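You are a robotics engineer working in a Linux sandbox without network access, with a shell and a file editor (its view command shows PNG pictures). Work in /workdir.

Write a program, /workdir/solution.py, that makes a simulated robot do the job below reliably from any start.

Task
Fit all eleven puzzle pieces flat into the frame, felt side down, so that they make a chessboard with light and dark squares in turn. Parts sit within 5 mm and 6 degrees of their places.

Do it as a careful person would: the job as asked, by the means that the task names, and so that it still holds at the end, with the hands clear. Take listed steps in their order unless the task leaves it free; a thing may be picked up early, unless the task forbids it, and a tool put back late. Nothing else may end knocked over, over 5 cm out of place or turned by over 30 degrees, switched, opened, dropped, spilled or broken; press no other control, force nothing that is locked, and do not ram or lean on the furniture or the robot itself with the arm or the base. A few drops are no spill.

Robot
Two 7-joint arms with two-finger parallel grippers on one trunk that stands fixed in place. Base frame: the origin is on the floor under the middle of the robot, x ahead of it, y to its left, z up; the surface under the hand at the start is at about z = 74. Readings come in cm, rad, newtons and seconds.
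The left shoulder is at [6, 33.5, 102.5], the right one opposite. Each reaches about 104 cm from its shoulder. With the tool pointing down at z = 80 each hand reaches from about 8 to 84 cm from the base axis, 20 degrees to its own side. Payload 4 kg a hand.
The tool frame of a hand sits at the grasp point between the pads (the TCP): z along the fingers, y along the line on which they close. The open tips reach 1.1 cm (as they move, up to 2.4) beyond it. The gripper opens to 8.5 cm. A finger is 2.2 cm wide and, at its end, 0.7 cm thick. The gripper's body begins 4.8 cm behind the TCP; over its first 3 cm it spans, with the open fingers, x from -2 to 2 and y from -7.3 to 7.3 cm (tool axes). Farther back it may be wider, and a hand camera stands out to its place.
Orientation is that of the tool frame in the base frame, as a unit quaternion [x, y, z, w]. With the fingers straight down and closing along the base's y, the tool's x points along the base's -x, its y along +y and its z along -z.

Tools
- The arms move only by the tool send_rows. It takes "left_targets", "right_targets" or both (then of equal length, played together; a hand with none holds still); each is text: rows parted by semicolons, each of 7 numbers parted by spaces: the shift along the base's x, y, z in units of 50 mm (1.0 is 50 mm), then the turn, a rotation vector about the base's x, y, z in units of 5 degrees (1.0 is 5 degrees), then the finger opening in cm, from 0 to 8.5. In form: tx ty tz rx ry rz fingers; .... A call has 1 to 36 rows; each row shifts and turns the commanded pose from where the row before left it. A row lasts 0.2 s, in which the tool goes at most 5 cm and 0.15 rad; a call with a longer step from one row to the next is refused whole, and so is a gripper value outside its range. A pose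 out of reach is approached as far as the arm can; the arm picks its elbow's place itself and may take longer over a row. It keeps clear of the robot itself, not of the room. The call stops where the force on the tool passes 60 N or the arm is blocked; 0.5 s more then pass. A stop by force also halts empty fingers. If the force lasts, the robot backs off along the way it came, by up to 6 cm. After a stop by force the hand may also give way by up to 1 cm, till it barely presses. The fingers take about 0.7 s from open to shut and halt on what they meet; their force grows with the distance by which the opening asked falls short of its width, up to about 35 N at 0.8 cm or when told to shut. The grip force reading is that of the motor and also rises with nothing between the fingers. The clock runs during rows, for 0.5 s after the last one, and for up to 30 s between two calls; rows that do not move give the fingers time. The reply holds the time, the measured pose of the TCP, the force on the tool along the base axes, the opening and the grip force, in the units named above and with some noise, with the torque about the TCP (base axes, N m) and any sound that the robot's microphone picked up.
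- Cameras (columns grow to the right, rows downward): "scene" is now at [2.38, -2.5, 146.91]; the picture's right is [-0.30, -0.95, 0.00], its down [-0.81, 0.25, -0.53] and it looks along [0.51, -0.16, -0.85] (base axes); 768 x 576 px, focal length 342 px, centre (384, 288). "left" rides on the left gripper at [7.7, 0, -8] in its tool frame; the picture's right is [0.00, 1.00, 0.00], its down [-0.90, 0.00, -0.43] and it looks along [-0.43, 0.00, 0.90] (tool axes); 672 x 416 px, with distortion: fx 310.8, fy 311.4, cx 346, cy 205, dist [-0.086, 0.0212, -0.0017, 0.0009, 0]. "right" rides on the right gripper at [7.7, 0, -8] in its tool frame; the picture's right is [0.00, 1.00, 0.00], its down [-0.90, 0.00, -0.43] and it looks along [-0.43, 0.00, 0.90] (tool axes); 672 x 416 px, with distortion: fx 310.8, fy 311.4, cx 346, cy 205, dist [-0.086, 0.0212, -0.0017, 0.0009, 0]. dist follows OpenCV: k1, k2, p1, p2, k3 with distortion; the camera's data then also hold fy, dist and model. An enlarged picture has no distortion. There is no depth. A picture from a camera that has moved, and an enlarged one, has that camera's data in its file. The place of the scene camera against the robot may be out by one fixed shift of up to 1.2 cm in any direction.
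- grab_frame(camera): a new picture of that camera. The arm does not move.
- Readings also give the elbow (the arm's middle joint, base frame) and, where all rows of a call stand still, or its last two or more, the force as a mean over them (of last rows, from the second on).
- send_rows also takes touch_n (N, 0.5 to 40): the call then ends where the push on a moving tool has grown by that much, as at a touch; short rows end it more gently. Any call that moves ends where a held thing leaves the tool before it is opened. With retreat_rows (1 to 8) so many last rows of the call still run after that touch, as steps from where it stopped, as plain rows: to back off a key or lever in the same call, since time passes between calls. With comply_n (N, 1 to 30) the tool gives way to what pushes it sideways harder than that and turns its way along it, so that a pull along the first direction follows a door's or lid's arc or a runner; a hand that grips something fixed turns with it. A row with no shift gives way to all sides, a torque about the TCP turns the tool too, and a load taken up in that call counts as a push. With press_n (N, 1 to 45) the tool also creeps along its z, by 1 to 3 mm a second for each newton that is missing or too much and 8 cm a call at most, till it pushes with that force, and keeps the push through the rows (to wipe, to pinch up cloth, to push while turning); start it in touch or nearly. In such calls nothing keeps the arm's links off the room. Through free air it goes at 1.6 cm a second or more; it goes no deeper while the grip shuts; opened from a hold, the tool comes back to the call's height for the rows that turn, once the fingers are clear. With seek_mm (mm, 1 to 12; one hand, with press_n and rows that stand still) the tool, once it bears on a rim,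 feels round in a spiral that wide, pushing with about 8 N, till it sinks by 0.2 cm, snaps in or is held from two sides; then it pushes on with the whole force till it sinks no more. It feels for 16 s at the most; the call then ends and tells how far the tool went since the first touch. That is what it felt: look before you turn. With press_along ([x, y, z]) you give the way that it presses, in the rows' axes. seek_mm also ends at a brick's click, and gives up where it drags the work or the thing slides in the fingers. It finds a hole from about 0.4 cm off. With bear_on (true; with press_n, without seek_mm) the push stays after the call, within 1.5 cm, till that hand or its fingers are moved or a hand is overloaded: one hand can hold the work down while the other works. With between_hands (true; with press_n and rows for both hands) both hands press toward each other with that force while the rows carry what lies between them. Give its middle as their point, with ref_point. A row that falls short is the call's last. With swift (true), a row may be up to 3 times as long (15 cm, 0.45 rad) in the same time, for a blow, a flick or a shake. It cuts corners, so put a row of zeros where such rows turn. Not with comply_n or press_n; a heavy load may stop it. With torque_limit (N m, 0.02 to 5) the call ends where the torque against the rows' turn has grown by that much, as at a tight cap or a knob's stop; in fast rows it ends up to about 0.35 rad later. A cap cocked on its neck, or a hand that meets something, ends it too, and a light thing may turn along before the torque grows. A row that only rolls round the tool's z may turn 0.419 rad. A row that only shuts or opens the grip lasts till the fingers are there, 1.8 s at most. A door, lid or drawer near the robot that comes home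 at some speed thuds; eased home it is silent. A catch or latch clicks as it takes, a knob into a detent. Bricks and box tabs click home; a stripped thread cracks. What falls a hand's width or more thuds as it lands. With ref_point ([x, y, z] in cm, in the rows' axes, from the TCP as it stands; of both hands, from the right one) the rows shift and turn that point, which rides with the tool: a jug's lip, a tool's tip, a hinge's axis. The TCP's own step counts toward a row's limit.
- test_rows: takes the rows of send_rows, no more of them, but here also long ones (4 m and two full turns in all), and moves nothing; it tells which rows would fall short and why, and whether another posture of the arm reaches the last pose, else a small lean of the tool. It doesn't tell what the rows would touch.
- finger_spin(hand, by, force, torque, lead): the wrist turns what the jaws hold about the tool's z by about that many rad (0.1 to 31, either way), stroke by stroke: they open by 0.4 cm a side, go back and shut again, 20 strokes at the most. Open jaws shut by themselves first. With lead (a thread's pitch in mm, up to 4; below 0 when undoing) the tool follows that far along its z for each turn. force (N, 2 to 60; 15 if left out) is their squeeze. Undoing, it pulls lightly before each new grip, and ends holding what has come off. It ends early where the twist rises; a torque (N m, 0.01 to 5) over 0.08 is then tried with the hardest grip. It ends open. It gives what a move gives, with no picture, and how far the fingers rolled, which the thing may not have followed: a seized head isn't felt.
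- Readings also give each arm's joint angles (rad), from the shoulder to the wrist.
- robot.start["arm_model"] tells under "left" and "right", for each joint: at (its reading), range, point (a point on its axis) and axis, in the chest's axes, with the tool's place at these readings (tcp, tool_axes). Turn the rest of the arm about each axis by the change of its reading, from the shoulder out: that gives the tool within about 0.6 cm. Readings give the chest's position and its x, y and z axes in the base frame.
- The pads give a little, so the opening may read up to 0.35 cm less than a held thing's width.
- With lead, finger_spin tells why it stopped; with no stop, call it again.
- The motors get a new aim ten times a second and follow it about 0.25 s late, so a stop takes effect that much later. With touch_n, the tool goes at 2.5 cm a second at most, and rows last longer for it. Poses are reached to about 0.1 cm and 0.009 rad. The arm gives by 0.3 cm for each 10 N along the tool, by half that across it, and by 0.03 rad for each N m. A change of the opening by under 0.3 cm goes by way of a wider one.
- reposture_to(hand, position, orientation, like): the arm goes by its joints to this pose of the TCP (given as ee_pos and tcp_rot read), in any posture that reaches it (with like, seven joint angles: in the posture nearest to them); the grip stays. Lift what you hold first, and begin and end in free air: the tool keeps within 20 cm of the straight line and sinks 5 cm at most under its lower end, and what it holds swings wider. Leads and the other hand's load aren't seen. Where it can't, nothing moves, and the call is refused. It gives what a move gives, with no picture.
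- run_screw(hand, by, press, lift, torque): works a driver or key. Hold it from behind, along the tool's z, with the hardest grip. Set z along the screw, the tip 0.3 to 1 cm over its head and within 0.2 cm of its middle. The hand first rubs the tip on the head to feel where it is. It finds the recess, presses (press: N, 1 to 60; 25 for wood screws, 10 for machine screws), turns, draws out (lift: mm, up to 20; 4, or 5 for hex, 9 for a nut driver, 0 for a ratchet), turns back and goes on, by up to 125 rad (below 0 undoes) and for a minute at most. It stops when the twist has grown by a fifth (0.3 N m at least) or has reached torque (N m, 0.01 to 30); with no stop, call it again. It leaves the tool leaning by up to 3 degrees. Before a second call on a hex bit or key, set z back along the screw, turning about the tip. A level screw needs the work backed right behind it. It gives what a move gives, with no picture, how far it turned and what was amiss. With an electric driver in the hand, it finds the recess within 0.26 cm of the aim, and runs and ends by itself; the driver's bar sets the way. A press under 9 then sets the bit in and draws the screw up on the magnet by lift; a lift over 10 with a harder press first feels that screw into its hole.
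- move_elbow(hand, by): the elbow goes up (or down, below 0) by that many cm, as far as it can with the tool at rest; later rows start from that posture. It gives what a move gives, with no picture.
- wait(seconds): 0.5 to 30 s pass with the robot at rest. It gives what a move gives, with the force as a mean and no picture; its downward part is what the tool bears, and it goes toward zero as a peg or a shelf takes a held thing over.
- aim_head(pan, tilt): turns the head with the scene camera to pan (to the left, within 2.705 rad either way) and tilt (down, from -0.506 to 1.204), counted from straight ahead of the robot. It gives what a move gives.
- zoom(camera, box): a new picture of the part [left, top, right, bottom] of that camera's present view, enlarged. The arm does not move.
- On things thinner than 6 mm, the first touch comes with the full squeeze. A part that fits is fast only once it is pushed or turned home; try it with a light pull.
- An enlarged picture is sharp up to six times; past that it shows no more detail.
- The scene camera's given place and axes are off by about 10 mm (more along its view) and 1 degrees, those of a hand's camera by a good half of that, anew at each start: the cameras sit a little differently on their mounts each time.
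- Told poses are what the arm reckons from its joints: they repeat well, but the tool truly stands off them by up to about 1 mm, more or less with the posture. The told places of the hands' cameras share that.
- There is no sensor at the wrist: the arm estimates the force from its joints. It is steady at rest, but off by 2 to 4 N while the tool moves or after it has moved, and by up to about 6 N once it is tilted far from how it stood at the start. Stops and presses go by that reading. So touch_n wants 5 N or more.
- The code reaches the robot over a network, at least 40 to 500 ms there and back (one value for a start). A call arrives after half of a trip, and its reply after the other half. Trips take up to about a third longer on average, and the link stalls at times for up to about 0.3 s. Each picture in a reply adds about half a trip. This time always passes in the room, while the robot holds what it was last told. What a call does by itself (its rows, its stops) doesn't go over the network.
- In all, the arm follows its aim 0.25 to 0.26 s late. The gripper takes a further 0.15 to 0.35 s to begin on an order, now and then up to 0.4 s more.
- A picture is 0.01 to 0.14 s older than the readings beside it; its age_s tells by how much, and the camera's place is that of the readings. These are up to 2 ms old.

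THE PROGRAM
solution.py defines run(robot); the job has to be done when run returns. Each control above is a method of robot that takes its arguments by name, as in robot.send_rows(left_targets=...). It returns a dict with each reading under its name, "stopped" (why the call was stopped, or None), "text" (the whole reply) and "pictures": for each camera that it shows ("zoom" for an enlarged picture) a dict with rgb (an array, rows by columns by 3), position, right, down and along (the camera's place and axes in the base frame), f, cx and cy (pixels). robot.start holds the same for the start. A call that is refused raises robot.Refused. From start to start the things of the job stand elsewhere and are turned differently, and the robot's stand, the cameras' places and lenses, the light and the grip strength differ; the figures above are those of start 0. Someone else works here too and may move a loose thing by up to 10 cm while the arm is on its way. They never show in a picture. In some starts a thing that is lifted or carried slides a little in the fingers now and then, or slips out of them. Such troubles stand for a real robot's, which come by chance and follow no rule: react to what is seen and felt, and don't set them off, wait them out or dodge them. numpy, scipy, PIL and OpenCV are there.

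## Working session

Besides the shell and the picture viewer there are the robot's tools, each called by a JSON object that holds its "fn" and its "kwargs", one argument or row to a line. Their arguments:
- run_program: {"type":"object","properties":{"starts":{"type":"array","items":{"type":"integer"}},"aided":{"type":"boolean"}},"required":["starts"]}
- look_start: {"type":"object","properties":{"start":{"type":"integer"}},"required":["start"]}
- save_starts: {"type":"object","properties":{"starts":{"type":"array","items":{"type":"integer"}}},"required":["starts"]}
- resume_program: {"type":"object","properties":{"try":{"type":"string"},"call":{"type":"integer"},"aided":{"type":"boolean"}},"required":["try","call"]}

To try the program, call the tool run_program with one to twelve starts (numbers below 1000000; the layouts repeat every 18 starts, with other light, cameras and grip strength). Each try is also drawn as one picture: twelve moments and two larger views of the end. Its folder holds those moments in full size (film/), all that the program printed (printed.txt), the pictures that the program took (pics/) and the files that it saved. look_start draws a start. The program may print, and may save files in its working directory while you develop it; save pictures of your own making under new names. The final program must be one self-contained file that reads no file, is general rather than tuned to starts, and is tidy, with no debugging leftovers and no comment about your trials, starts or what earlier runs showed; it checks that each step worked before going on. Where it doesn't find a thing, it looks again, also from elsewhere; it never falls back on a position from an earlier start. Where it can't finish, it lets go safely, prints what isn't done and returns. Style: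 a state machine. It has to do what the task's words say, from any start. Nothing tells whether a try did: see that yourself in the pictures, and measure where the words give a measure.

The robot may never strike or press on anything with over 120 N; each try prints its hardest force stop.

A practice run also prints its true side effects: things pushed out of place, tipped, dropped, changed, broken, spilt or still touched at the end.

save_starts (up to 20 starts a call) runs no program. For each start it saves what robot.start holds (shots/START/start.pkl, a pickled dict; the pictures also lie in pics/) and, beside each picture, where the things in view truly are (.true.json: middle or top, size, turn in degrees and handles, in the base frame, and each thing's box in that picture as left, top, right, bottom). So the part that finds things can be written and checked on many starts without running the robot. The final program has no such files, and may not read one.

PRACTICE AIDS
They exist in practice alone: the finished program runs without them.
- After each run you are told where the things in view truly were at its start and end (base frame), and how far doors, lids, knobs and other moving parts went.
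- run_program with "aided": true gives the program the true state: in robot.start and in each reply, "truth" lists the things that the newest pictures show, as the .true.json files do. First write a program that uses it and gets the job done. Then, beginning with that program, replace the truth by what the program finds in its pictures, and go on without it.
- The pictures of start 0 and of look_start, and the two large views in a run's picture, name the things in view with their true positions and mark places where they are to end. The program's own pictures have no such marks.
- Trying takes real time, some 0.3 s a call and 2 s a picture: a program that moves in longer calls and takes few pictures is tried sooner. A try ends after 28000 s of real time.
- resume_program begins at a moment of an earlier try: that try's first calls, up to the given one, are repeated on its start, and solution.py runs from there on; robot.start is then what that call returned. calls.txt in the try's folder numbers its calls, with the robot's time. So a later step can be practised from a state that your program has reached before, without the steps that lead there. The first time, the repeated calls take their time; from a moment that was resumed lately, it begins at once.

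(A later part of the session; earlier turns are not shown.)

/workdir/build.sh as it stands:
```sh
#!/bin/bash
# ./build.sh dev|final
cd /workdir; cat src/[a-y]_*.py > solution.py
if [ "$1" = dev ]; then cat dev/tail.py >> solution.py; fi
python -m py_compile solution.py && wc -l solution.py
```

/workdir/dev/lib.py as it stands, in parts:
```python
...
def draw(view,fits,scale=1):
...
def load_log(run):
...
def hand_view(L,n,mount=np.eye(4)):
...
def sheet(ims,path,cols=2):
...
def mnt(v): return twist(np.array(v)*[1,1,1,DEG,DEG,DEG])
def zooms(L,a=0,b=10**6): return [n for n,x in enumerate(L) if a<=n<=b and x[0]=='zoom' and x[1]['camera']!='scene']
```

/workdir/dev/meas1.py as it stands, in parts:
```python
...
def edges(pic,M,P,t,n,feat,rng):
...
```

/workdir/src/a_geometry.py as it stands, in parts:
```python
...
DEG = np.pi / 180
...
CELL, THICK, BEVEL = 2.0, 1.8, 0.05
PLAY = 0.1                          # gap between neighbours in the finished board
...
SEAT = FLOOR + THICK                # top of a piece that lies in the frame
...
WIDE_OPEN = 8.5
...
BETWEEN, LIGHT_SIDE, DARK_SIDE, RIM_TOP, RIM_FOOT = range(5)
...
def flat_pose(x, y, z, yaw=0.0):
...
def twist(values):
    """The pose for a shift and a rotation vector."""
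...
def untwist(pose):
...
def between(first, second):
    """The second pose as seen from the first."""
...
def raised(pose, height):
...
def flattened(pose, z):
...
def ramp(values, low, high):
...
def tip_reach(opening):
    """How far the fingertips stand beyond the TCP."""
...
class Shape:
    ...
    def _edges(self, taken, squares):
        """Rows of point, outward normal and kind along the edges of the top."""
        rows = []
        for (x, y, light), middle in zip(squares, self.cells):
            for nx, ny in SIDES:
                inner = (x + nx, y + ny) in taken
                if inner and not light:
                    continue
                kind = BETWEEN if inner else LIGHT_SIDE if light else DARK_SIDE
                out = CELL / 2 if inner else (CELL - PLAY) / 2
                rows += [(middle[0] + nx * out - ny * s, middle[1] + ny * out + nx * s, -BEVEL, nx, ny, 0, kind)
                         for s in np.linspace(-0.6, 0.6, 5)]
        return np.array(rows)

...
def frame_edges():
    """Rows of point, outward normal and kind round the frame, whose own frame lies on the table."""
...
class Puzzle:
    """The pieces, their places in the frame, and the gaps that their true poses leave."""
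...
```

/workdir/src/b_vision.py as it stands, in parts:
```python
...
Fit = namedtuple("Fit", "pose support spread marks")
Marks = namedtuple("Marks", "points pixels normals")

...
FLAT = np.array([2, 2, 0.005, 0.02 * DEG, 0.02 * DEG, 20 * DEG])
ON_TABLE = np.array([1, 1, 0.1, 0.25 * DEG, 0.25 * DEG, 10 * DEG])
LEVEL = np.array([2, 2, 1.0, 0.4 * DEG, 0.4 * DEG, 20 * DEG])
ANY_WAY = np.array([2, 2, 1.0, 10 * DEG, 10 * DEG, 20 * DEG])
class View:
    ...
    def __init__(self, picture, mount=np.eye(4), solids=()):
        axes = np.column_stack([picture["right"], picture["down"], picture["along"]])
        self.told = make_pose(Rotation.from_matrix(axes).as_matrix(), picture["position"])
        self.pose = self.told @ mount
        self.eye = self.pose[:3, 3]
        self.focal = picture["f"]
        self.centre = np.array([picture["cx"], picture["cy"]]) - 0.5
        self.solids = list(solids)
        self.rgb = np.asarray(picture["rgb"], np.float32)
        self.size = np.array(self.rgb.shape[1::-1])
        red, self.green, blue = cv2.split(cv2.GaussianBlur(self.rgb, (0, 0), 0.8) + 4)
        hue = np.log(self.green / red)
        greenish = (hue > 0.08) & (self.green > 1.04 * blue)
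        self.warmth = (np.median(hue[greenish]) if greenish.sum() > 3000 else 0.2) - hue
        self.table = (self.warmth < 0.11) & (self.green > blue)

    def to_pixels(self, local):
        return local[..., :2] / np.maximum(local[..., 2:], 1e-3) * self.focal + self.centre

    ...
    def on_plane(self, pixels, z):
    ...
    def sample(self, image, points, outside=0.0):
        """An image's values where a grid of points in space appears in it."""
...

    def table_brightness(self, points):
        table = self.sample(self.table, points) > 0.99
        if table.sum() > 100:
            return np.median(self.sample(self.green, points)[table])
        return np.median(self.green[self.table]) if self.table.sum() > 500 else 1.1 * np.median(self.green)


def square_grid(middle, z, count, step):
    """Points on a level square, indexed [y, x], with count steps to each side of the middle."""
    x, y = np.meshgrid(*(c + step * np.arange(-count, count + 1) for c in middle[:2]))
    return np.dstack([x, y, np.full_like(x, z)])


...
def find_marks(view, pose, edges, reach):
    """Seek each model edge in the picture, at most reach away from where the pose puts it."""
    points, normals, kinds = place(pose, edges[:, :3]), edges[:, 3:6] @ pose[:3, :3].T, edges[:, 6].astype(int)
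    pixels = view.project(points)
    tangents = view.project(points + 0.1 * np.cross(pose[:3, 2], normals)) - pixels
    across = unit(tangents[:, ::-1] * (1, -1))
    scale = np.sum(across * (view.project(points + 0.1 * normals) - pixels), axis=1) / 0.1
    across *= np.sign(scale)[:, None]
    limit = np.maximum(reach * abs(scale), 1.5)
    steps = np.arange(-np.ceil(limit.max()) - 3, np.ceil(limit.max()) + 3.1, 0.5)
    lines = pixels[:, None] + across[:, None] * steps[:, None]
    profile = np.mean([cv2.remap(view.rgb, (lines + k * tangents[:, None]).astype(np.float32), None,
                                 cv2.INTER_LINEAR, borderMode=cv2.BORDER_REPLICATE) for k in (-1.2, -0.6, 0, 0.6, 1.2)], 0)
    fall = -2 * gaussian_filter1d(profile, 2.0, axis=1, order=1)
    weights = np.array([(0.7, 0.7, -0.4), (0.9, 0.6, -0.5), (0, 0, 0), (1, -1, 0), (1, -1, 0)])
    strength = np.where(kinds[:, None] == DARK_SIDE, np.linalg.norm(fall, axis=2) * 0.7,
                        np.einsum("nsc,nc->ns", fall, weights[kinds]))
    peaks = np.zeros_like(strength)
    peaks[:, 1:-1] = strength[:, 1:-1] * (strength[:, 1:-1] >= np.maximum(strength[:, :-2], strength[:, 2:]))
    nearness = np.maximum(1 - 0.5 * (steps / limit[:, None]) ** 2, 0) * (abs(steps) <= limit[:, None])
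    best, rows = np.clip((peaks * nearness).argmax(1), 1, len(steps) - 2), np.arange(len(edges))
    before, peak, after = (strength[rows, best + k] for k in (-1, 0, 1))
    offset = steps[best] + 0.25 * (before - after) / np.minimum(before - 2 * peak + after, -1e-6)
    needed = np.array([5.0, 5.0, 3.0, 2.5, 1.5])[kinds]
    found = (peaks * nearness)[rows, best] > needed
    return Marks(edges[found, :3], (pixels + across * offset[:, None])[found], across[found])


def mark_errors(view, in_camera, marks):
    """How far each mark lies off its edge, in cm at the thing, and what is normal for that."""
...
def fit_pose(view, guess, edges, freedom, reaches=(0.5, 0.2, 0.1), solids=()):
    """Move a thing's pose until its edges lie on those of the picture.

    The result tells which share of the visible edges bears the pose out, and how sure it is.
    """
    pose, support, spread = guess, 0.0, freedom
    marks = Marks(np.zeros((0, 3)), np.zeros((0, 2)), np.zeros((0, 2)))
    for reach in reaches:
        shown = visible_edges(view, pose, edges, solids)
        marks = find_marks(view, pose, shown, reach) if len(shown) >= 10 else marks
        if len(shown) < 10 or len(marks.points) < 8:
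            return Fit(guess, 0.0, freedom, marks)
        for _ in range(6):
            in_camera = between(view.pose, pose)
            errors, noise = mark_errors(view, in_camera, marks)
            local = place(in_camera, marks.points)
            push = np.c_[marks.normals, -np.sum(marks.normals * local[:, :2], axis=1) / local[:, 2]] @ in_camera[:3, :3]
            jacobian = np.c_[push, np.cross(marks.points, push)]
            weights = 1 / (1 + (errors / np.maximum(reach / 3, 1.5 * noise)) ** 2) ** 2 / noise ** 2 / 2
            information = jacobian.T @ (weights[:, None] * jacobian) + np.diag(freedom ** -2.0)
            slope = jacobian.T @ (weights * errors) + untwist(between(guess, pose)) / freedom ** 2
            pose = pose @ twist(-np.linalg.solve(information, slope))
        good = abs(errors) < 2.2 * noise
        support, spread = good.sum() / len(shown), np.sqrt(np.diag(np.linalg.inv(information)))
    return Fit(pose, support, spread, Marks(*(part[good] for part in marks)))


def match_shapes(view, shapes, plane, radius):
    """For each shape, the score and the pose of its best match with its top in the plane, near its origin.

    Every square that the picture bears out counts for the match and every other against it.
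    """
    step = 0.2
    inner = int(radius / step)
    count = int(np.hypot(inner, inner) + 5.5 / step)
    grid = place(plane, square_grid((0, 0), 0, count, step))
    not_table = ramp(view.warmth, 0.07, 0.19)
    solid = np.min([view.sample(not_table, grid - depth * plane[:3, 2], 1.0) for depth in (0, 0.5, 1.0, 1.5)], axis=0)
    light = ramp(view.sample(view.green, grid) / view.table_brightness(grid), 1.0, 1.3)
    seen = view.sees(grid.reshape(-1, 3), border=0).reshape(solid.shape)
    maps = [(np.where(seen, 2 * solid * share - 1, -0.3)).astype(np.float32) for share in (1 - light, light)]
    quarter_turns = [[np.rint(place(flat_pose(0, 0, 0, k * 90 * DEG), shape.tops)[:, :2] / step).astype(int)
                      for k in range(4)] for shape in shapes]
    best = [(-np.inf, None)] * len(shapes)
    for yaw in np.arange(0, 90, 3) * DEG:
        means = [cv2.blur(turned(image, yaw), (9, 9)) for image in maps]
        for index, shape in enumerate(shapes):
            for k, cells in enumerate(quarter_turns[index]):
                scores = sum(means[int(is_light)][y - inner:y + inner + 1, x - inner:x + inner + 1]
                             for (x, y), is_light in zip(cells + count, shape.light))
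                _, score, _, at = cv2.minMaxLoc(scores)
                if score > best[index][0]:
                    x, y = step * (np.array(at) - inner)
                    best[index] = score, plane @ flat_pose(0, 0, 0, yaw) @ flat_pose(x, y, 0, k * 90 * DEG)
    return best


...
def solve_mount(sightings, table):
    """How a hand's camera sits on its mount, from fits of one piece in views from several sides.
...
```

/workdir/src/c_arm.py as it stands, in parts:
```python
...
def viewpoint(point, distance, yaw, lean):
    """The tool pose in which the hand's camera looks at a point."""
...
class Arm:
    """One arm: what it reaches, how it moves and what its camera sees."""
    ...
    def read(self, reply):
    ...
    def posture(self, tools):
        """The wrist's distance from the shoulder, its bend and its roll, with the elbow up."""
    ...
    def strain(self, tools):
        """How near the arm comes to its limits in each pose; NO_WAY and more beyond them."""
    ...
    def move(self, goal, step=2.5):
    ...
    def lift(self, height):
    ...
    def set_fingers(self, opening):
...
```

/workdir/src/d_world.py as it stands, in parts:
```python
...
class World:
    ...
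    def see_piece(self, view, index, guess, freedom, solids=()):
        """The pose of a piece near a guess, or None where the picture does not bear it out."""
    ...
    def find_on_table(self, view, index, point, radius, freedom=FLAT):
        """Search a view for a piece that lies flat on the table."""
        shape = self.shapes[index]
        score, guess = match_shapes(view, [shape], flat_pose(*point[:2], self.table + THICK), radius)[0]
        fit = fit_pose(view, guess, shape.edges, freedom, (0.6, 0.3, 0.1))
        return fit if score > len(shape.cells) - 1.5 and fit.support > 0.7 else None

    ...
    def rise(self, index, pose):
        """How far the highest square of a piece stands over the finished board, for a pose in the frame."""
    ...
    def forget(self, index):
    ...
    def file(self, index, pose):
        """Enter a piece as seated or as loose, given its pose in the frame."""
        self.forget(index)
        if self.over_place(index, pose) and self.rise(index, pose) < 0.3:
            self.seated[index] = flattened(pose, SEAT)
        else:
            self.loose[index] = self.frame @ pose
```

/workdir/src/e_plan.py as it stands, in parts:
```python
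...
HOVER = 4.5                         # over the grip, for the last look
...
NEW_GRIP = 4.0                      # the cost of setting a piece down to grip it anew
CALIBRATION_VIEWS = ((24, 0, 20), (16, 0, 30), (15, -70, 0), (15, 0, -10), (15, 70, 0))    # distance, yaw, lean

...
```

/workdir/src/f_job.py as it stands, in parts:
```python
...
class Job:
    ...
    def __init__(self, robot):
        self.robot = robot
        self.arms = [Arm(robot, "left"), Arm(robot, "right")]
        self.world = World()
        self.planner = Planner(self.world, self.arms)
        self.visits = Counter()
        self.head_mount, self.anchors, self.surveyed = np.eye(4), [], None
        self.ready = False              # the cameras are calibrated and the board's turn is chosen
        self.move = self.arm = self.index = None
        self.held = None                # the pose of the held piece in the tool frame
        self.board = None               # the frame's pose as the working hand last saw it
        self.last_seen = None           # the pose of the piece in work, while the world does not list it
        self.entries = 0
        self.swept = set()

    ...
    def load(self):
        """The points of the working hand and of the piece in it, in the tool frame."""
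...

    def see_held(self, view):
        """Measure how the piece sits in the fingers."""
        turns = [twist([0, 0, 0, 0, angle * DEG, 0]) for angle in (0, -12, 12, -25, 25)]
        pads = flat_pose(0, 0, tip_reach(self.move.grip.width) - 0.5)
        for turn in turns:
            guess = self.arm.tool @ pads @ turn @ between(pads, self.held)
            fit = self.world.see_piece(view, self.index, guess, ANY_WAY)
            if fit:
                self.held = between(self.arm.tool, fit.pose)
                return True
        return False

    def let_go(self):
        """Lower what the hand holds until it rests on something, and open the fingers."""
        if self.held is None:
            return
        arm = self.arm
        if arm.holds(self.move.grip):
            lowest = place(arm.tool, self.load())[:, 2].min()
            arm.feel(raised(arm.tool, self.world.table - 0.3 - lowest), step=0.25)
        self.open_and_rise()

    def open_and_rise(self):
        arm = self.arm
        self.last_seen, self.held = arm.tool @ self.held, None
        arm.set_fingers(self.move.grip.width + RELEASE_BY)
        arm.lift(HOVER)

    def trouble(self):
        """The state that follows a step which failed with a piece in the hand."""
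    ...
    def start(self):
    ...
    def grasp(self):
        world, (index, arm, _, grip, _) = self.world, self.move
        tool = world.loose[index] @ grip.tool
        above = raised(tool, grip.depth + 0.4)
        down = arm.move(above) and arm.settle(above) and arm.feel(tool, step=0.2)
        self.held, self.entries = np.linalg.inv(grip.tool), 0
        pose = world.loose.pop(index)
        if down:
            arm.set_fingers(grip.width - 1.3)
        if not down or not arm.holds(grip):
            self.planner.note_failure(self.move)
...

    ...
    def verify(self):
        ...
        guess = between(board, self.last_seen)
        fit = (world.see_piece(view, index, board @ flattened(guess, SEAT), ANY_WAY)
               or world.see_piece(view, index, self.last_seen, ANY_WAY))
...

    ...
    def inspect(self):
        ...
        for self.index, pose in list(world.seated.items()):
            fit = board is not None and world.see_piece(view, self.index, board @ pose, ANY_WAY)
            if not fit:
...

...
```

View /tmp/a.png

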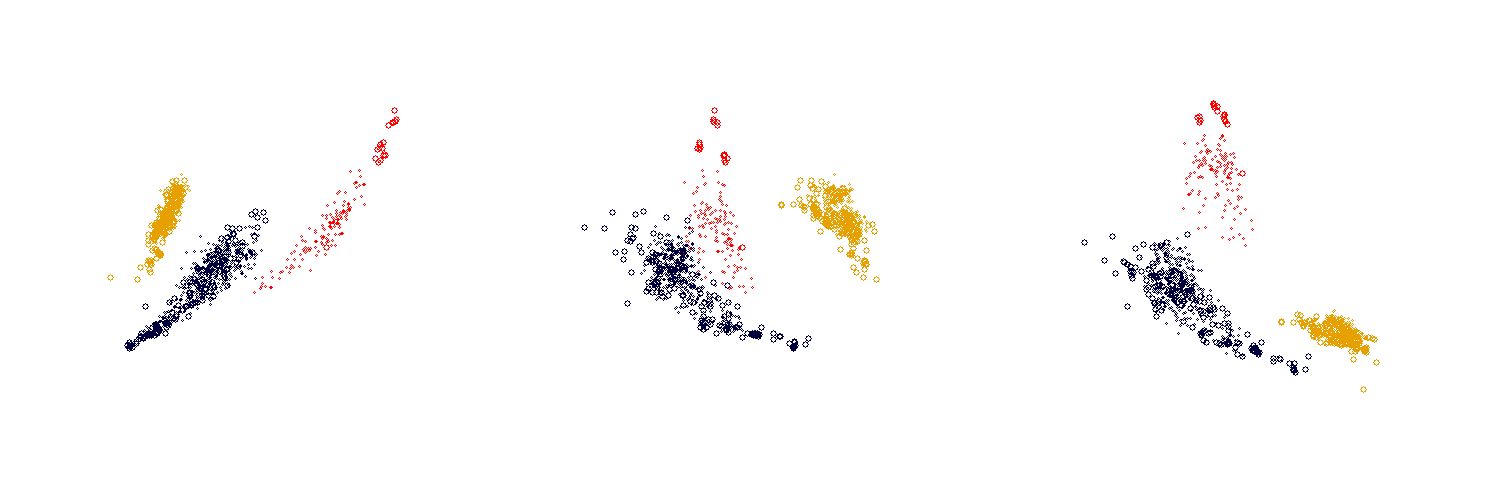

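```bash
cd /workdir && python - <<'E'
p='src/b_vision.py'; s=open(p).read()
a=s.index("        red, self.green, blue = cv2.split"); b=s.index("    def to_pixels")
s=s[:a]+'''        # Colours count against the table's own, so that shade and colour cast drop out.
        red, self.green, blue = cv2.split(cv2.GaussianBlur(self.rgb, (0, 0), 0.8) + 4)
        tones = np.log([red / self.green, self.green / blue, self.green])
        greenish = (tones[0] < -0.08) & (tones[1] > 0.04)
        usual = np.median(tones[:, greenish], axis=1) if greenish.sum() > 3000 else (-0.21, 0.21, np.median(tones[2]))
        self.warmth, yellowness, brightness = tones - np.reshape(usual, (3, 1, 1))
        self.table = (self.warmth < 0.11) & (self.green > blue)
        self.light = ramp(yellowness - 0.85 * self.warmth + 0.1 * brightness, -0.35, -0.19)
        self.dark = (1 - self.light) * (1 - 0.6 * ramp(self.warmth + 0.3 * brightness, 0.45, 0.65))

'''+s[b:]
a=s.index("\n    def table_brightness"); b=s.index("\n\ndef square_grid")
s=s[:a]+s[b:]
s=s.replace('''    light = ramp(view.sample(view.green, grid) / view.table_brightness(grid), 1.0, 1.3)
''','')
s=s.replace('''    maps = [(np.where(seen, 2 * solid * share - 1, -0.3)).astype(np.float32) for share in (1 - light, light)]
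''','''    maps = [np.where(seen, 2 * solid * view.sample(share, grid) - 1, -0.3).astype(np.float32)
            for share in (view.dark, view.light)]
''')
s=s.replace('Marks = namedtuple("Marks", "points pixels normals")','Marks = namedtuple("Marks", "points kinds pixels normals")')
s=s.replace("return Marks(edges[found, :3], (pixels","return Marks(edges[found, :3], kinds[found], (pixels")
s=s.replace("marks = Marks(np.zeros((0, 3)), np.zeros((0, 2))","marks = Marks(np.zeros((0, 3)), np.zeros(0), np.zeros((0, 2))")
s=s.replace('''        support, spread = good.sum() / len(shown), np.sqrt(np.diag(np.linalg.inv(information)))
''','''        support = np.sum(marks.kinds[good] != DARK_SIDE) / max(np.sum(shown[:, 6] != DARK_SIDE), 5)
        spread = np.sqrt(np.diag(np.linalg.inv(information)))
''')
open(p,'w').write(s)
E
python /tmp/t1.py; python dev/t_survey.py | cut -c1-230 | sed -n '2,9p;14,19p'
cat > /tmp/t3.py <<'E'
exec(open('dev/lib.py').read())
Z=Puzzle()
for run,st,groups in (('006_start0',0,((12,26),(39,53),(54,68),(69,83),(84,98))),('006_start6',6,((8,22),(23,37),(43,59),(60,75)))):
    L=load_log(run)
    for a,b in groups:
        S=[];idx=None
        for n in zooms(L,a,b):
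            v=hand_view(L,n); c=v.on_plane(v.centre[None],75.8)[0]
            ms=match_shapes(v,Z.shapes,flat_pose(*c),4); i=int(np.argmax([x[0]-len(s.cells) for x,s in zip(ms,Z.shapes)])) if idx is None else idx; idx=i
            f=fit_pose(v,ms[i][1],Z.shapes[i].edges,LEVEL,(0.6,0.3,0.1)); S.append((v,f,ms[i][0]))
        m,p,w=solve_mount([x[:2] for x in S],74.04)
        print(run,a,idx,untwist(m)*[1,1,1,57.3,57.3,57.3],'%.1f'%w)
        for v,f,sc in S:
            v.pose=v.told@m; v.eye=v.pose[:3,3]
            g=fit_pose(v,p,Z.shapes[idx].edges,FLAT,(0.2,0.1)); e,_=mark_errors(v,between(v.pose,g.pose),g.marks)
            h=fit_pose(v,p,Z.shapes[idx].light_edges,ANY_WAY,(0.2,0.1)); d=untwist(between(p,h.pose))*[1,1,1,57.3,57.3,57.3]
            print('    sc %.1f sup %.2f'%(sc,f.support),'outward by kind',np.array([-e[g.marks.kinds==k].mean() if (g.marks.kinds==k).any() else 0 for k in range(3)]),'rms %.3f'%e.std(),'6dof',d.round(2),'spread',(h.spread*[1,1,1,57.3,57.3,57.3]).round(2))
E
python /tmp/t3.py 2>&1 | cut -c1-200
```

```text
006_start0 14 3 4.7 sup 1.00 59 [69.524  5.943 75.075]
006_start0 20 3 4.0 sup 1.00 40 [69.352  5.738 75.21 ]
006_start0 26 3 4.0 sup 1.00 52 [69.219  6.131 75.229]
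006_start6 129 1 5.5 sup 1.00 70 [ 56.325 -22.408  75.86 ]
006_start6 132 1 5.7 sup 0.82 70 [ 56.341 -22.337  75.695]
0 frame 0.70 0.80 [-1.     0.159] -0.6 16 others [ 3.9 -3.   1.9  2.5 -1.1] 0.8s
    5.7/+1.0/1.00/1.0/-2 5.2/+1.9/1.00/1.6/-1 5.4/+2.0/1.00/1.4/-1 4.5/+0.9/1.00/1.0/-1 5.7/+1.9/1.00/1.5/0 4.8/+1.0/1.00/0.8/-1 5.4/+1.0/1.00/0.7/-1 5.4/+1.0/1.00/1.6/-0 5.9/+2.0/1.00/1.0/-0 5.7/+1.9/1.00/1.2/-1 5.5/+1.9/1.00/0.9
1 frame 0.64 0.76 [1.509 0.824] -1.1 17 others [ 3.7 -3.   1.7  2.4 -0.3  4.1] 0.9s
    5.8/+1.0/1.00/1.3/-1 5.6/+1.9/1.00/1.4/-0 5.6/+2.0/1.00/1.8/-1 4.6/+0.9/1.00/2.0/-1 5.5/+1.8/1.00/1.5/-0 4.8/+1.0/1.00/2.1/-1 5.6/+0.9/1.00/2.0/-0 5.5/+1.0/0.93/1.1/-0 5.8/+2.0/1.00/2.1/-1 5.6/+1.9/1.00/1.8/-0 6.0/+2.0/1.00/1.
2 frame 0.58 0.75 [ 1.575 -0.714] 0.9 16 others [ 3.3 -3.   1.2  2.5  4. ] 0.8s
    5.6/+1.0/0.80/2.1/1 5.8/+1.9/0.75/2.6/0 5.8/+2.0/0.82/1.8/0 4.5/+1.0/0.83/1.4/0 5.1/+1.5/0.82/3.0/1 4.6/+1.0/1.00/1.3/0 5.8/+1.0/0.80/1.3/-1 5.9/+1.0/0.73/2.1/2 5.8/+2.0/0.86/0.9/0 5.8/+1.9/0.89/1.6/1 5.9/+1.9/1.00/0.8/1
5 frame 0.63 0.98 [0.07  0.983] 0.8 15 others [ 2.9 -3.   1.4  2.4] 0.8s
    5.5/+1.0/1.00/0.8/0 5.7/+1.9/1.00/0.6/1 5.6/+2.0/1.00/0.9/0 4.7/+0.9/1.00/1.2/1 5.6/+1.8/0.96/0.7/0 4.8/+1.0/1.00/1.2/0 5.7/+0.9/1.00/1.1/1 5.5/+1.0/1.00/1.0/0 5.7/+2.0/1.00/1.1/0 5.6/+1.7/1.00/0.8/1 5.7/+1.9/1.00/1.1/1
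8 frame 0.63 0.67 [-1.697 -0.205] 0.6 12 others [-2.6] 0.7s
    5.5/+1.0/1.00/1.9/1 5.6/+1.8/1.00/1.6/1 0.8/-1.2/0.17/38.9/-45* 4.2/+0.9/0.88/3.2/1 4.8/+1.5/1.00/1.7/0 4.5/+1.0/1.00/2.1/0 5.1/+0.8/1.00/2.7/1 3.4/-0.4/0.51/1.8/1 5.5/+2.0/1.00/2.4/1 5.0/+1.6/1.00/2.9/1 5.6/+1.8/0.89/2.3/1
9 frame 0.61 0.52 [-1.663 -0.009] -0.4 15 others [ 3.2 -3.   2.2  2.2] 0.8s
    4.9/+1.0/1.00/1.7/0 5.3/+1.5/0.89/1.2/1 5.8/+2.0/1.00/0.9/0 4.5/+1.0/1.00/1.5/1 5.3/+1.7/1.00/1.0/0 4.8/+1.0/1.00/1.1/0 5.4/+0.7/1.00/1.4/0 5.2/+1.0/1.00/1.3/0 5.6/+2.0/1.00/1.3/1 5.5/+1.8/1.00/1.3/-0 5.4/+1.8/1.00/1.7/-0
12 frame 0.69 0.50 [ 0.254 -0.659] -0.0 15 others [ 3.6 -3.   2.   2.2] 0.7s
    5.5/+0.9/1.00/0.7/-0 5.2/+1.7/1.00/0.5/0 5.3/+1.8/1.00/0.1/-0 4.5/+1.0/0.89/0.6/-0 5.7/+1.9/0.89/0.4/0 4.5/+1.0/1.00/0.7/0 5.4/+0.9/1.00/1.0/-0 5.3/+1.0/1.00/0.8/0 5.7/+2.0/0.98/1.1/0 5.4/+1.8/1.00/0.7/1 5.4/+1.9/0.96/0.6/1
006_start0 12 3 [ 0.114  0.51  -0.54   0.383  0.131 -0.15 ] 0.8
    sc 4.7 sup 1.00 outward by kind [-0.002  0.005 -0.034] rms 0.023 6dof [ 0.02  0.03 -0.05 -5.23  3.05 -0.78] spread [0.02 0.02 0.17 3.31 7.99 0.35]
    sc 4.0 sup 1.00 outward by kind [ 0.002  0.008 -0.003] rms 0.009 6dof [-0.02 -0.01 -0.08 -0.87 -0.76 -0.02] spread [0.08 0.06 0.22 1.74 3.36 0.69]
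    sc 4.0 sup 1.00 outward by kind [-0.01   0.006  0.004] rms 0.016 6dof [-0.02  0.    0.08 -1.21  1.47 -0.64] spread [0.03 0.02 0.07 1.35 1.64 0.74]
006_start0 39 3 [ 0.123  0.515 -0.551  0.414  0.052 -0.152] 0.7
    sc 4.6 sup 1.00 outward by kind [-0.003  0.004 -0.033] rms 0.022 6dof [ 0.02  0.03 -0.1  -4.81  0.85 -0.52] spread [0.02 0.02 0.19 3.28 8.36 0.34]
    sc 4.1 sup 1.00 outward by kind [ 0.002  0.009 -0.002] rms 0.009 6dof [-0.02 -0.02 -0.08 -0.98 -0.4   0.03] spread [0.08 0.06 0.22 1.74 3.31 0.68]
    sc 4.0 sup 1.00 outward by kind [-0.008  0.003  0.005] rms 0.016 6dof [-0.01  0.    0.06 -1.16  1.28 -0.72] spread [0.03 0.02 0.07 1.35 1.65 0.74]
006_start0 54 3 [ 0.148  0.5   -0.548  0.305 -0.029 -0.093] 0.8
    sc 4.7 sup 1.00 outward by kind [-0.003  0.005 -0.033] rms 0.023 6dof [ 0.03  0.05 -0.07 -5.51  1.92 -0.65] spread [0.02 0.02 0.18 3.36 8.31 0.34]
    sc 4.0 sup 1.00 outward by kind [ 0.002  0.01  -0.001] rms 0.010 6dof [-0.03 -0.02 -0.08 -1.07 -0.41  0.04] spread [0.08 0.06 0.22 1.75 3.37 0.68]
    sc 4.1 sup 1.00 outward by kind [-0.009  0.006  0.002] rms 0.016 6dof [-0.02  0.    0.08 -1.54  1.32 -0.89] spread [0.03 0.02 0.07 1.35 1.64 0.74]
006_start0 69 3 [ 0.158  0.507 -0.556  0.351 -0.033 -0.111] 0.7
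    sc 4.7 sup 1.00 outward by kind [-0.003  0.006 -0.034] rms 0.024 6dof [ 0.03  0.06 -0.04 -5.69  3.77 -0.73] spread [0.02 0.02 0.17 3.31 7.9  0.36]
    sc 4.1 sup 1.00 outward by kind [ 0.003  0.008 -0.002] rms 0.008 6dof [-0.02 -0.02 -0.05 -0.8   0.   -0.05] spread [0.08 0.06 0.22 1.74 3.26 0.66]
    sc 4.0 sup 1.00 outward by kind [-0.009  0.005  0.002] rms 0.014 6dof [-0.01  0.    0.06 -1.52  1.3  -0.84] spread [0.03 0.02 0.07 1.36 1.67 0.74]
006_start0 84 3 [ 0.157  0.512 -0.546  0.398  0.005 -0.106] 0.7
    sc 4.7 sup 1.00 outward by kind [-0.003  0.005 -0.034] rms 0.023 6dof [ 0.03  0.03 -0.11 -4.03 -0.59 -0.21] spread [0.02 0.02 0.2  3.27 8.06 0.38]
    sc 4.0 sup 1.00 outward by kind [ 0.003  0.009 -0.   ] rms 0.009 6dof [-0.02 -0.01 -0.05 -0.84  0.04 -0.06] spread [0.07 0.06 0.22 1.74 3.31 0.64]
    sc 4.0 sup 1.00 outward by kind [-0.008  0.005  0.002] rms 0.016 6dof [-0.02 -0.    0.07 -1.11  1.24 -0.69] spread [0.03 0.02 0.07 1.34 1.64 0.74]
006_start6 8 3 [ 0.906  0.133  0.521 -0.437 -0.076 -0.286] 0.6
    sc 4.7 sup 1.00 outward by kind [-0.028  0.024  0.006] rms 0.034 6dof [ 0.04  0.02  0.08 -2.66  0.11 -0.39] spread [0.02 0.02 0.17 3.2  7.61 0.29]
    sc 4.8 sup 1.00 outward by kind [ 0.001  0.003 -0.002] rms 0.010 6dof [-0.02  0.01  0.03 -0.84 -0.95 -0.5 ] spread [0.02 0.02 0.06 1.26 1.74 0.64]
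    sc 4.7 sup 1.00 outward by kind [-0.002  0.    -0.003] rms 0.020 6dof [ 0.02  0.01 -0.01 -0.63 -0.36 -0.04] spread [0.06 0.01 0.11 1.25 5.23 0.69]
006_start6 23 10 [ 0.877  0.108  0.527 -0.571  0.05   0.102] 0.7
    sc 5.7 sup 1.00 outward by kind [-0.016  0.017 -0.008] rms 0.021 6dof [ 0.05 -0.01  0.3   1.81 -0.9  -0.25] spread [0.02 0.02 0.19 2.84 2.7  0.3 ]
    sc 5.7 sup 1.00 outward by kind [-0.007  0.008 -0.011] rms 0.013 6dof [ 0.01  0.01 -0.02  1.3   0.2  -0.1 ] spread [0.02 0.03 0.09 1.21 0.95 0.4 ]
    sc 5.8 sup 1.00 outward by kind [-0.01   0.01  -0.018] rms 0.012 6dof [ 0.01  0.    0.02  0.24 -0.16 -0.19] spread [0.06 0.06 0.12 0.73 0.88 0.44]
    sc 5.9 sup 1.00 outward by kind [-0.007  0.014  0.003] rms 0.012 6dof [-0.01  0.01  0.03 -0.47 -0.89  0.15] spread [0.01 0.03 0.05 0.9  0.98 0.42]
006_start6 43 4 [-0.359 -0.619 -0.011 -0.629 -0.375 -0.054] 0.7
    sc 5.6 sup 1.00 outward by kind [-0.025  0.014 -0.02 ] rms 0.024 6dof [ 0.   -0.02  0.15 -3.22  4.88  0.34] spread [0.01 0.03 0.16 1.9  2.39 0.28]
    sc 5.6 sup 1.00 outward by kind [-0.011  0.01  -0.009] rms 0.012 6dof [-0.02 -0.01  0.05 -0.54  0.39 -0.07] spread [0.04 0.02 0.1  1.12 0.9  0.46]
    sc 5.8 sup 1.00 outward by kind [-0.006  0.006  0.01 ] rms 0.012 6dof [-0.01  0.02 -0.01  0.03  0.87 -0.08] spread [0.04 0.02 0.07 0.69 0.93 0.47]
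006_start6 60 5 [-0.35  -0.604 -0.031 -0.613 -0.435 -0.299] 0.7
    sc 4.8 sup 1.00 outward by kind [-0.009  0.015 -0.016] rms 0.015 6dof [ 0.02 -0.02  0.18 -2.05  3.7   0.64] spread [0.02 0.04 0.29 3.47 3.77 0.46]
    sc 4.7 sup 1.00 outward by kind [-0.01   0.01  -0.029] rms 0.017 6dof [-0.01 -0.06  0.1  -1.06  1.03  0.25] spread [0.03 0.06 0.13 1.24 1.29 0.62]
    sc 4.8 sup 1.00 outward by kind [ 0.002  0.006 -0.003] rms 0.007 6dof [ 0.07 -0.07  0.1  -0.58  0.08 -0.03] spread [0.11 0.13 0.2  1.06 0.92 0.48]
    sc 4.7 sup 1.00 outward by kind [-0.005  0.013  0.012] rms 0.012 6dof [-0.02 -0.    0.    1.12  0.43 -0.41] spread [0.06 0.01 0.1  1.32 1.24 0.56]
```

```bash
cd /workdir && python - <<'E'
p='src/a_geometry.py'; s=open(p).read()
s=s.replace('''                out = CELL / 2 if inner else (CELL - PLAY) / 2
''','''                out = {BETWEEN: 0.992, LIGHT_SIDE: 0.958, DARK_SIDE: 0.942}[kind]    # where the bevels show the edge
''')
open(p,'w').write(s)
E
cat > /tmp/t4.py <<'E'
exec(open('dev/lib.py').read())
Z=Puzzle(); L=load_log('006_start6'); m=mnt([-0.35,-0.62,-0.01,-0.63,-0.44,-0.3]); FE=frame_edges(); ims=[]
F=flat_pose(77.76,-5.55,74.04,-10.4*DEG)
for n,z in ((103,2.8),(107,2.04),(112,0.2),(117,0)):
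    v=hand_view(L,n,m); sh=Z.shapes[0]
    g=F@raised(Z.slots[0],z)
    f=fit_pose(v,g,sh.light_edges,ANY_WAY,(0.7,0.4,0.2,0.1)); b=fit_pose(v,F,FE,ON_TABLE,(0.7,0.3,0.1),[(g,sh.boxes)])
    print(n,untwist(between(F@Z.slots[0],f.pose))*[1,1,1,57.3,57.3,57.3],f.support,len(f.marks.points),'spread',f.spread*[1,1,1,57.3,57.3,57.3],'board',untwist(between(F,b.pose))*[1,1,1,57.3,57.3,57.3],b.support,b.spread[:3])
    ims.append(draw(v,[(f.pose,sh.light_edges,f.marks),(b.pose,FE,b.marks)],1))
sheet(ims,'/tmp/a.png')
E
python /tmp/t4.py
```

```text
103 [-0.038 -0.078  2.729  0.601  0.67   0.884] 1.0 41 spread [0.01  0.041 0.066 0.692 0.957 0.301] board [-0.     0.02  -0.005  0.144 -0.009 -0.019] 1.0 [0.009 0.033 0.024]
107 [ 0.063  0.054  1.973 -0.81  -0.607 -0.158] 1.0 41 spread [0.011 0.04  0.065 0.688 0.954 0.298] board [-0.02   0.007 -0.007  0.111 -0.022 -0.031] 1.0 [0.009 0.035 0.024]
112 [ 0.163  0.101  0.146 -0.322 -0.485 -0.207] 1.0 41 spread [0.011 0.04  0.064 0.679 0.944 0.294] board [-0.001 -0.021 -0.021  0.05  -0.039  0.002] 1.0 [0.014 0.037 0.039]
117 [-0.02  -0.022  0.106  1.043  1.263 -0.07 ] 1.0 50 spread [0.008 0.033 0.066 0.864 1.152 0.235] board [-0.023 -0.009 -0.004  0.137 -0.017 -0.032] 1.0 [0.006 0.023 0.018]
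```

View /tmp/a.png

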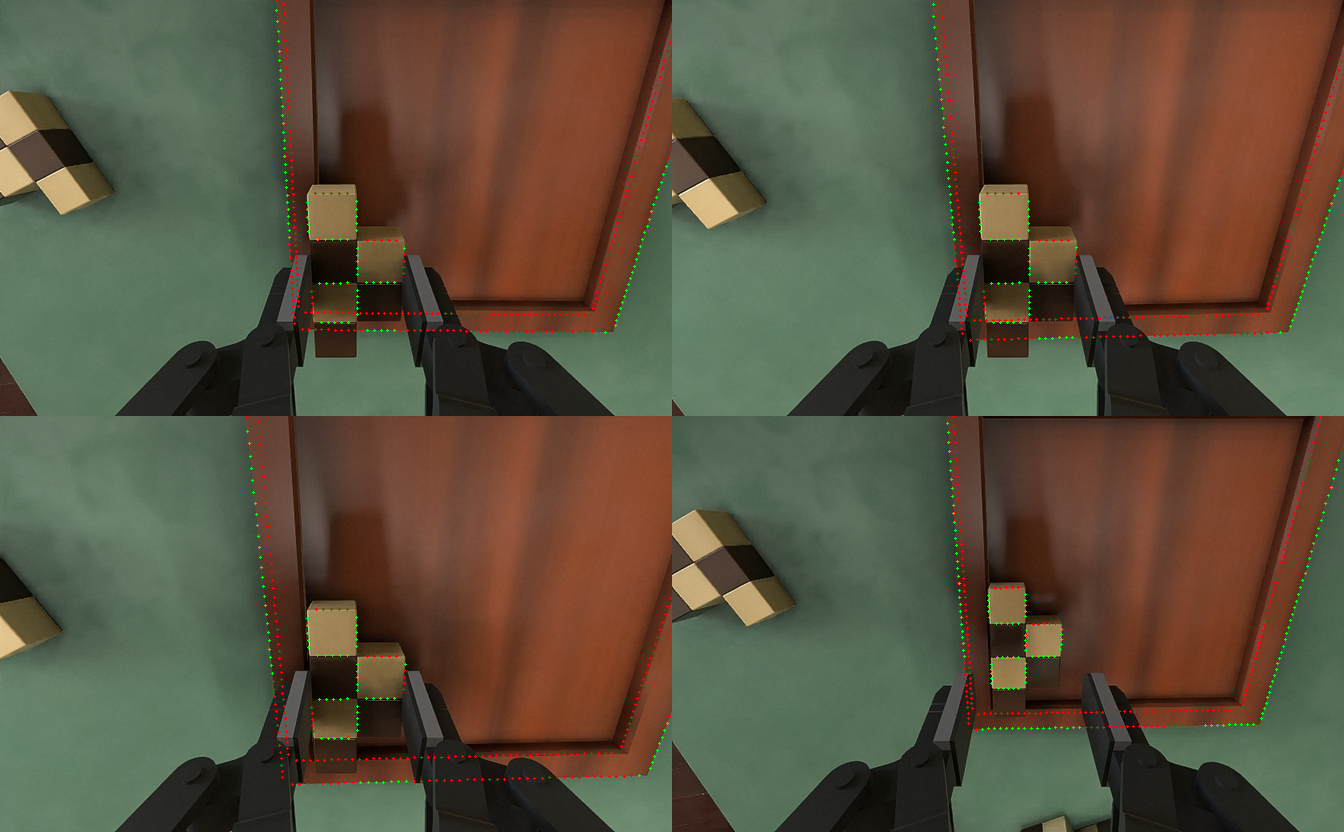

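```bash
cd /workdir && cat > /tmp/t5.py <<'E'
exec(open('dev/lib.py').read())
class R: pass
r=R(); r.start=pickle.load(open(f'shots/0/start.pkl','rb')); a=Arm(r,'left')
for D in (35,42,48,55,62,68,74):
    p=a.shoulder+[D,0,0]; p[2]=75.8
    print(D,' | '.join('%.0f %.2f %.2f s%.1f'%(*a.posture(t),a.strain(t)) for t in [viewpoint(p,d,y*DEG,l*DEG) for d,y,l in CALIBRATION_VIEWS]))
E
python /tmp/t5.py; sed -n 12,27p runs/006_start0/calls.txt; python - <<'E'
import pickle
L=pickle.load(open('/workdir/runs/006_start0/dev_log.pkl','rb'))
for n in range(1,27):
    x=L[n]; print(n,x[0],x[2].get('clock'),x[2].get('left_joint angles'),x[2]['text'][:100].replace('\n',' ') if x[0]!='send_rows' else len(x[1].get('left_targets','').split(';')))
E
```

```text
35 27 0.26 0.00 s104.2 | 16 0.71 3.14 s210.3 | 36 0.50 -1.26 s0.7 | 41 0.77 0.00 s0.0 | 36 0.50 1.26 s0.7
42 33 0.31 0.00 s102.3 | 23 0.46 3.14 s208.8 | 43 0.63 -1.25 s0.2 | 48 0.90 0.00 s0.0 | 43 0.63 1.25 s0.2
48 39 0.38 0.00 s101.7 | 29 0.31 3.14 s207.4 | 49 0.75 -1.25 s0.0 | 54 1.03 0.00 s0.0 | 49 0.75 1.25 s0.0
55 45 0.47 0.00 s0.9 | 36 0.15 3.14 s208.7 | 55 0.90 -1.24 s0.0 | 61 1.20 0.00 s0.0 | 55 0.90 1.24 s0.0
62 52 0.59 0.00 s0.3 | 43 0.00 0.00 s106.0 | 62 1.07 -1.24 s0.0 | 68 1.42 0.00 s0.1 | 62 1.07 1.24 s0.0
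68 58 0.71 0.00 s0.0 | 49 0.14 0.00 s104.6 | 68 1.27 -1.24 s0.2 | 74 1.87 0.00 s103.6 | 68 1.27 1.24 s0.2
74 63 0.85 0.00 s0.0 | 55 0.28 0.00 s102.8 | 74 1.70 -1.24 s102.8 | 80 1.86 0.00 s107.0 | 74 1.70 1.24 s102.8
12 30.6 s test_rows
13 34.5 s send_rows
14 34.6 s zoom
15 35.0 s test_rows
16 38.9 s send_rows
17 39.8 s reposture_to
18 40.0 s test_rows
19 44.5 s send_rows
20 44.7 s zoom
21 45.1 s test_rows
22 49.6 s send_rows
23 50.5 s reposture_to
24 50.7 s test_rows
25 54.8 s send_rows
26 55.0 s zoom
27 55.4 s test_rows
1 reposture_to 17.3 [-0.436, 0.166, 0.035, 1.566, -0.005, 1.41, 0.017] clock: 17.3 left_ee_pos: [40.0, 49.97, 108.02] left_tcp_rot: [0.974, 0.225, 0.0, 0.0] left_contact_f
2 reposture_to 25.3 [-0.436, 0.166, 0.035, 1.566, -0.005, 1.41, 0.017] clock: 25.3 left_ee_pos: [40.0, 49.97, 108.02] left_tcp_rot: [0.974, 0.225, 0.0, -0.001] left_contac
3 aim_head 26.6 [-0.436, 0.164, 0.035, 1.566, -0.005, 1.41, 0.017] clock: 26.6 left_ee_pos: [40.0, 49.97, 108.02] left_tcp_rot: [0.974, 0.225, 0.0, -0.001] left_contac
4 grab_frame None None taken
5 zoom None None 3.32 times; it has an f, cx and cy of its own
6 zoom None None 3.32 times; it has an f, cx and cy of its own
7 zoom None None 3.32 times; it has an f, cx and cy of its own
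8 zoom None None 3.33 times; it has an f, cx and cy of its own
9 zoom None None 3.32 times; it has an f, cx and cy of its own
10 zoom None None 3.34 times; it has an f, cx and cy of its own
11 zoom None None 3.32 times; it has an f, cx and cy of its own
12 test_rows None None every row is in reach
13 send_rows 34.5 [0.257, 0.74, -0.279, 1.363, 0.29, 0.721, -0.202] 16
14 zoom None None 0.91 times; it has an f, cx and cy of its own
15 test_rows None None every row is in reach
16 send_rows 38.9 [-0.442, 0.169, 0.035, 1.562, -0.009, 1.415, 0.03] 16
17 reposture_to 39.8 [-0.44, 0.171, 0.035, 1.56, -0.007, 1.415, 0.023] clock: 39.8 left_ee_pos: [40.02, 50.04, 107.97] left_tcp_rot: [0.974, 0.225, -0.002, 0.001] left_con
18 test_rows None None every row is in reach
19 send_rows 44.5 [0.253, 1.136, -0.449, 0.773, 0.414, 1.3, 1.072] 19
20 zoom None None 0.91 times; it has an f, cx and cy of its own
21 test_rows None None every row is in reach
22 send_rows 49.6 [-0.438, 0.166, 0.035, 1.564, -0.005, 1.412, 0.017] 19
23 reposture_to 50.5 [-0.438, 0.166, 0.035, 1.564, -0.005, 1.412, 0.019] clock: 50.5 left_ee_pos: [39.98, 50.02, 108.02] left_tcp_rot: [0.974, 0.225, -0.001, -0.001] left_co
24 test_rows None None every row is in reach
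25 send_rows 54.8 [0.426, 1.094, -0.014, 0.787, 0.014, 1.258, -1.237] 17
26 zoom None None 0.91 times; it has an f, cx and cy of its own
```

```bash
cd /workdir && python - <<'E'
p='src/e_plan.py'; s=open(p).read()
s=s.replace("((24, 0, 20), (16, 0, 30), (15, -70, 0), (15, 0, -10), (15, 70, 0))","((22, 0, 0), (15, -75, 18), (15, 0, -14), (15, 0, 7), (15, 75, 0))")
open(p,'w').write(s)
p='src/b_vision.py'; s=open(p).read()
s=s.replace('''LEVEL = np.array''','''GRIPPED = np.array([0.15, 0.15, 0.06, 0.6 * DEG, 0.6 * DEG, 1.5 * DEG])
RESTING = np.array([2, 2, 0.4, 3 * DEG, 3 * DEG, 20 * DEG])
LEVEL = np.array''')
open(p,'w').write(s)
p='src/d_world.py'; s=open(p).read()
s=s.replace("self.rise(index, pose) < 0.3:","self.rise(index, pose) < 0.45:")
s=s.replace("score > len(shape.cells) - 1.5 and","score > 0.65 * len(shape.cells) and")
open(p,'w').write(s)
p='src/f_job.py'; s=open(p).read()
a=s.index('    def see_held'); b=s.index('    def let_go')
s=s[:a]+'''    def see_held(self, view):
        """Measure how the piece sits in the fingers: as it was gripped, unless it has clearly slid."""
        world, tool = self.world, self.arm.tool
        pads = flat_pose(0, 0, tip_reach(self.move.grip.width) - 0.5)
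        for angle in (0, -12, 12, -25, 25):
            guess = tool @ pads @ twist([0, 0, 0, 0, angle * DEG, 0]) @ between(pads, self.held)
            free = world.see_piece(view, self.index, guess, ANY_WAY)
            if free:
                change = untwist(between(tool @ self.gripped, free.pose))
                if np.any(abs(change) > 2.2 * np.hypot(free.spread, GRIPPED)):
                    self.gripped = between(tool, free.pose)
                fit = world.see_piece(view, self.index, tool @ self.gripped, GRIPPED) or free
                self.held = between(tool, fit.pose)
                return True
        return False

'''+s[b:]
s=s.replace('''        self.held = None                # the pose of the held piece in the tool frame
''','''        self.held = None                # the pose of the held piece in the tool frame
        self.gripped = None             # the same, as of the grip or of the last slide
''')
s=s.replace('''        self.held, self.entries = np.linalg.inv(grip.tool), 0
''','''        self.held = self.gripped = np.linalg.inv(grip.tool)
        self.entries = 0
''')
s=s.replace('''board @ flattened(guess, SEAT), ANY_WAY)''','''board @ flattened(guess, SEAT), RESTING)''')
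s=s.replace('''self.index, board @ pose, ANY_WAY)''','''self.index, board @ pose, RESTING)''')
s=s.replace('''            arm.lift(HOVER)
        world.forget(self.index)''','''            arm.lift(HOVER)
            arm.set_fingers(WIDE_OPEN)
        world.forget(self.index)''')
open(p,'w').write(s)
E
python /tmp/t5.py; ./build.sh dev
```

```text
35 40 0.75 0.00 s0.0 | 35 0.54 -2.24 s0.5 | 44 0.87 0.00 s0.0 | 31 0.27 0.00 s103.1 | 36 0.51 1.34 s0.7
42 47 0.85 0.00 s0.0 | 41 0.64 -2.07 s0.2 | 50 1.01 0.00 s0.0 | 38 0.40 0.00 s101.5 | 43 0.63 1.34 s0.2
48 52 0.95 0.00 s0.0 | 47 0.73 -1.95 s0.0 | 56 1.15 0.00 s0.0 | 43 0.51 0.00 s0.7 | 49 0.75 1.33 s0.0
55 59 1.09 0.00 s0.0 | 54 0.85 -1.83 s0.0 | 63 1.33 0.00 s0.0 | 50 0.65 0.00 s0.1 | 56 0.90 1.33 s0.0
62 66 1.28 0.00 s0.0 | 60 1.00 -1.72 s0.0 | 70 1.59 0.00 s0.7 | 57 0.80 0.00 s0.0 | 62 1.08 1.33 s0.0
68 72 1.53 0.00 s1.3 | 66 1.16 -1.63 s0.0 | 76 1.93 0.00 s206.3 | 63 0.96 0.00 s0.0 | 68 1.28 1.33 s0.2
74 77 1.78 0.00 s105.7 | 72 1.43 -1.52 s101.6 | 82 1.93 0.00 s207.9 | 69 1.17 0.00 s0.4 | 74 1.70 1.33 s102.9
1691 solution.py
```

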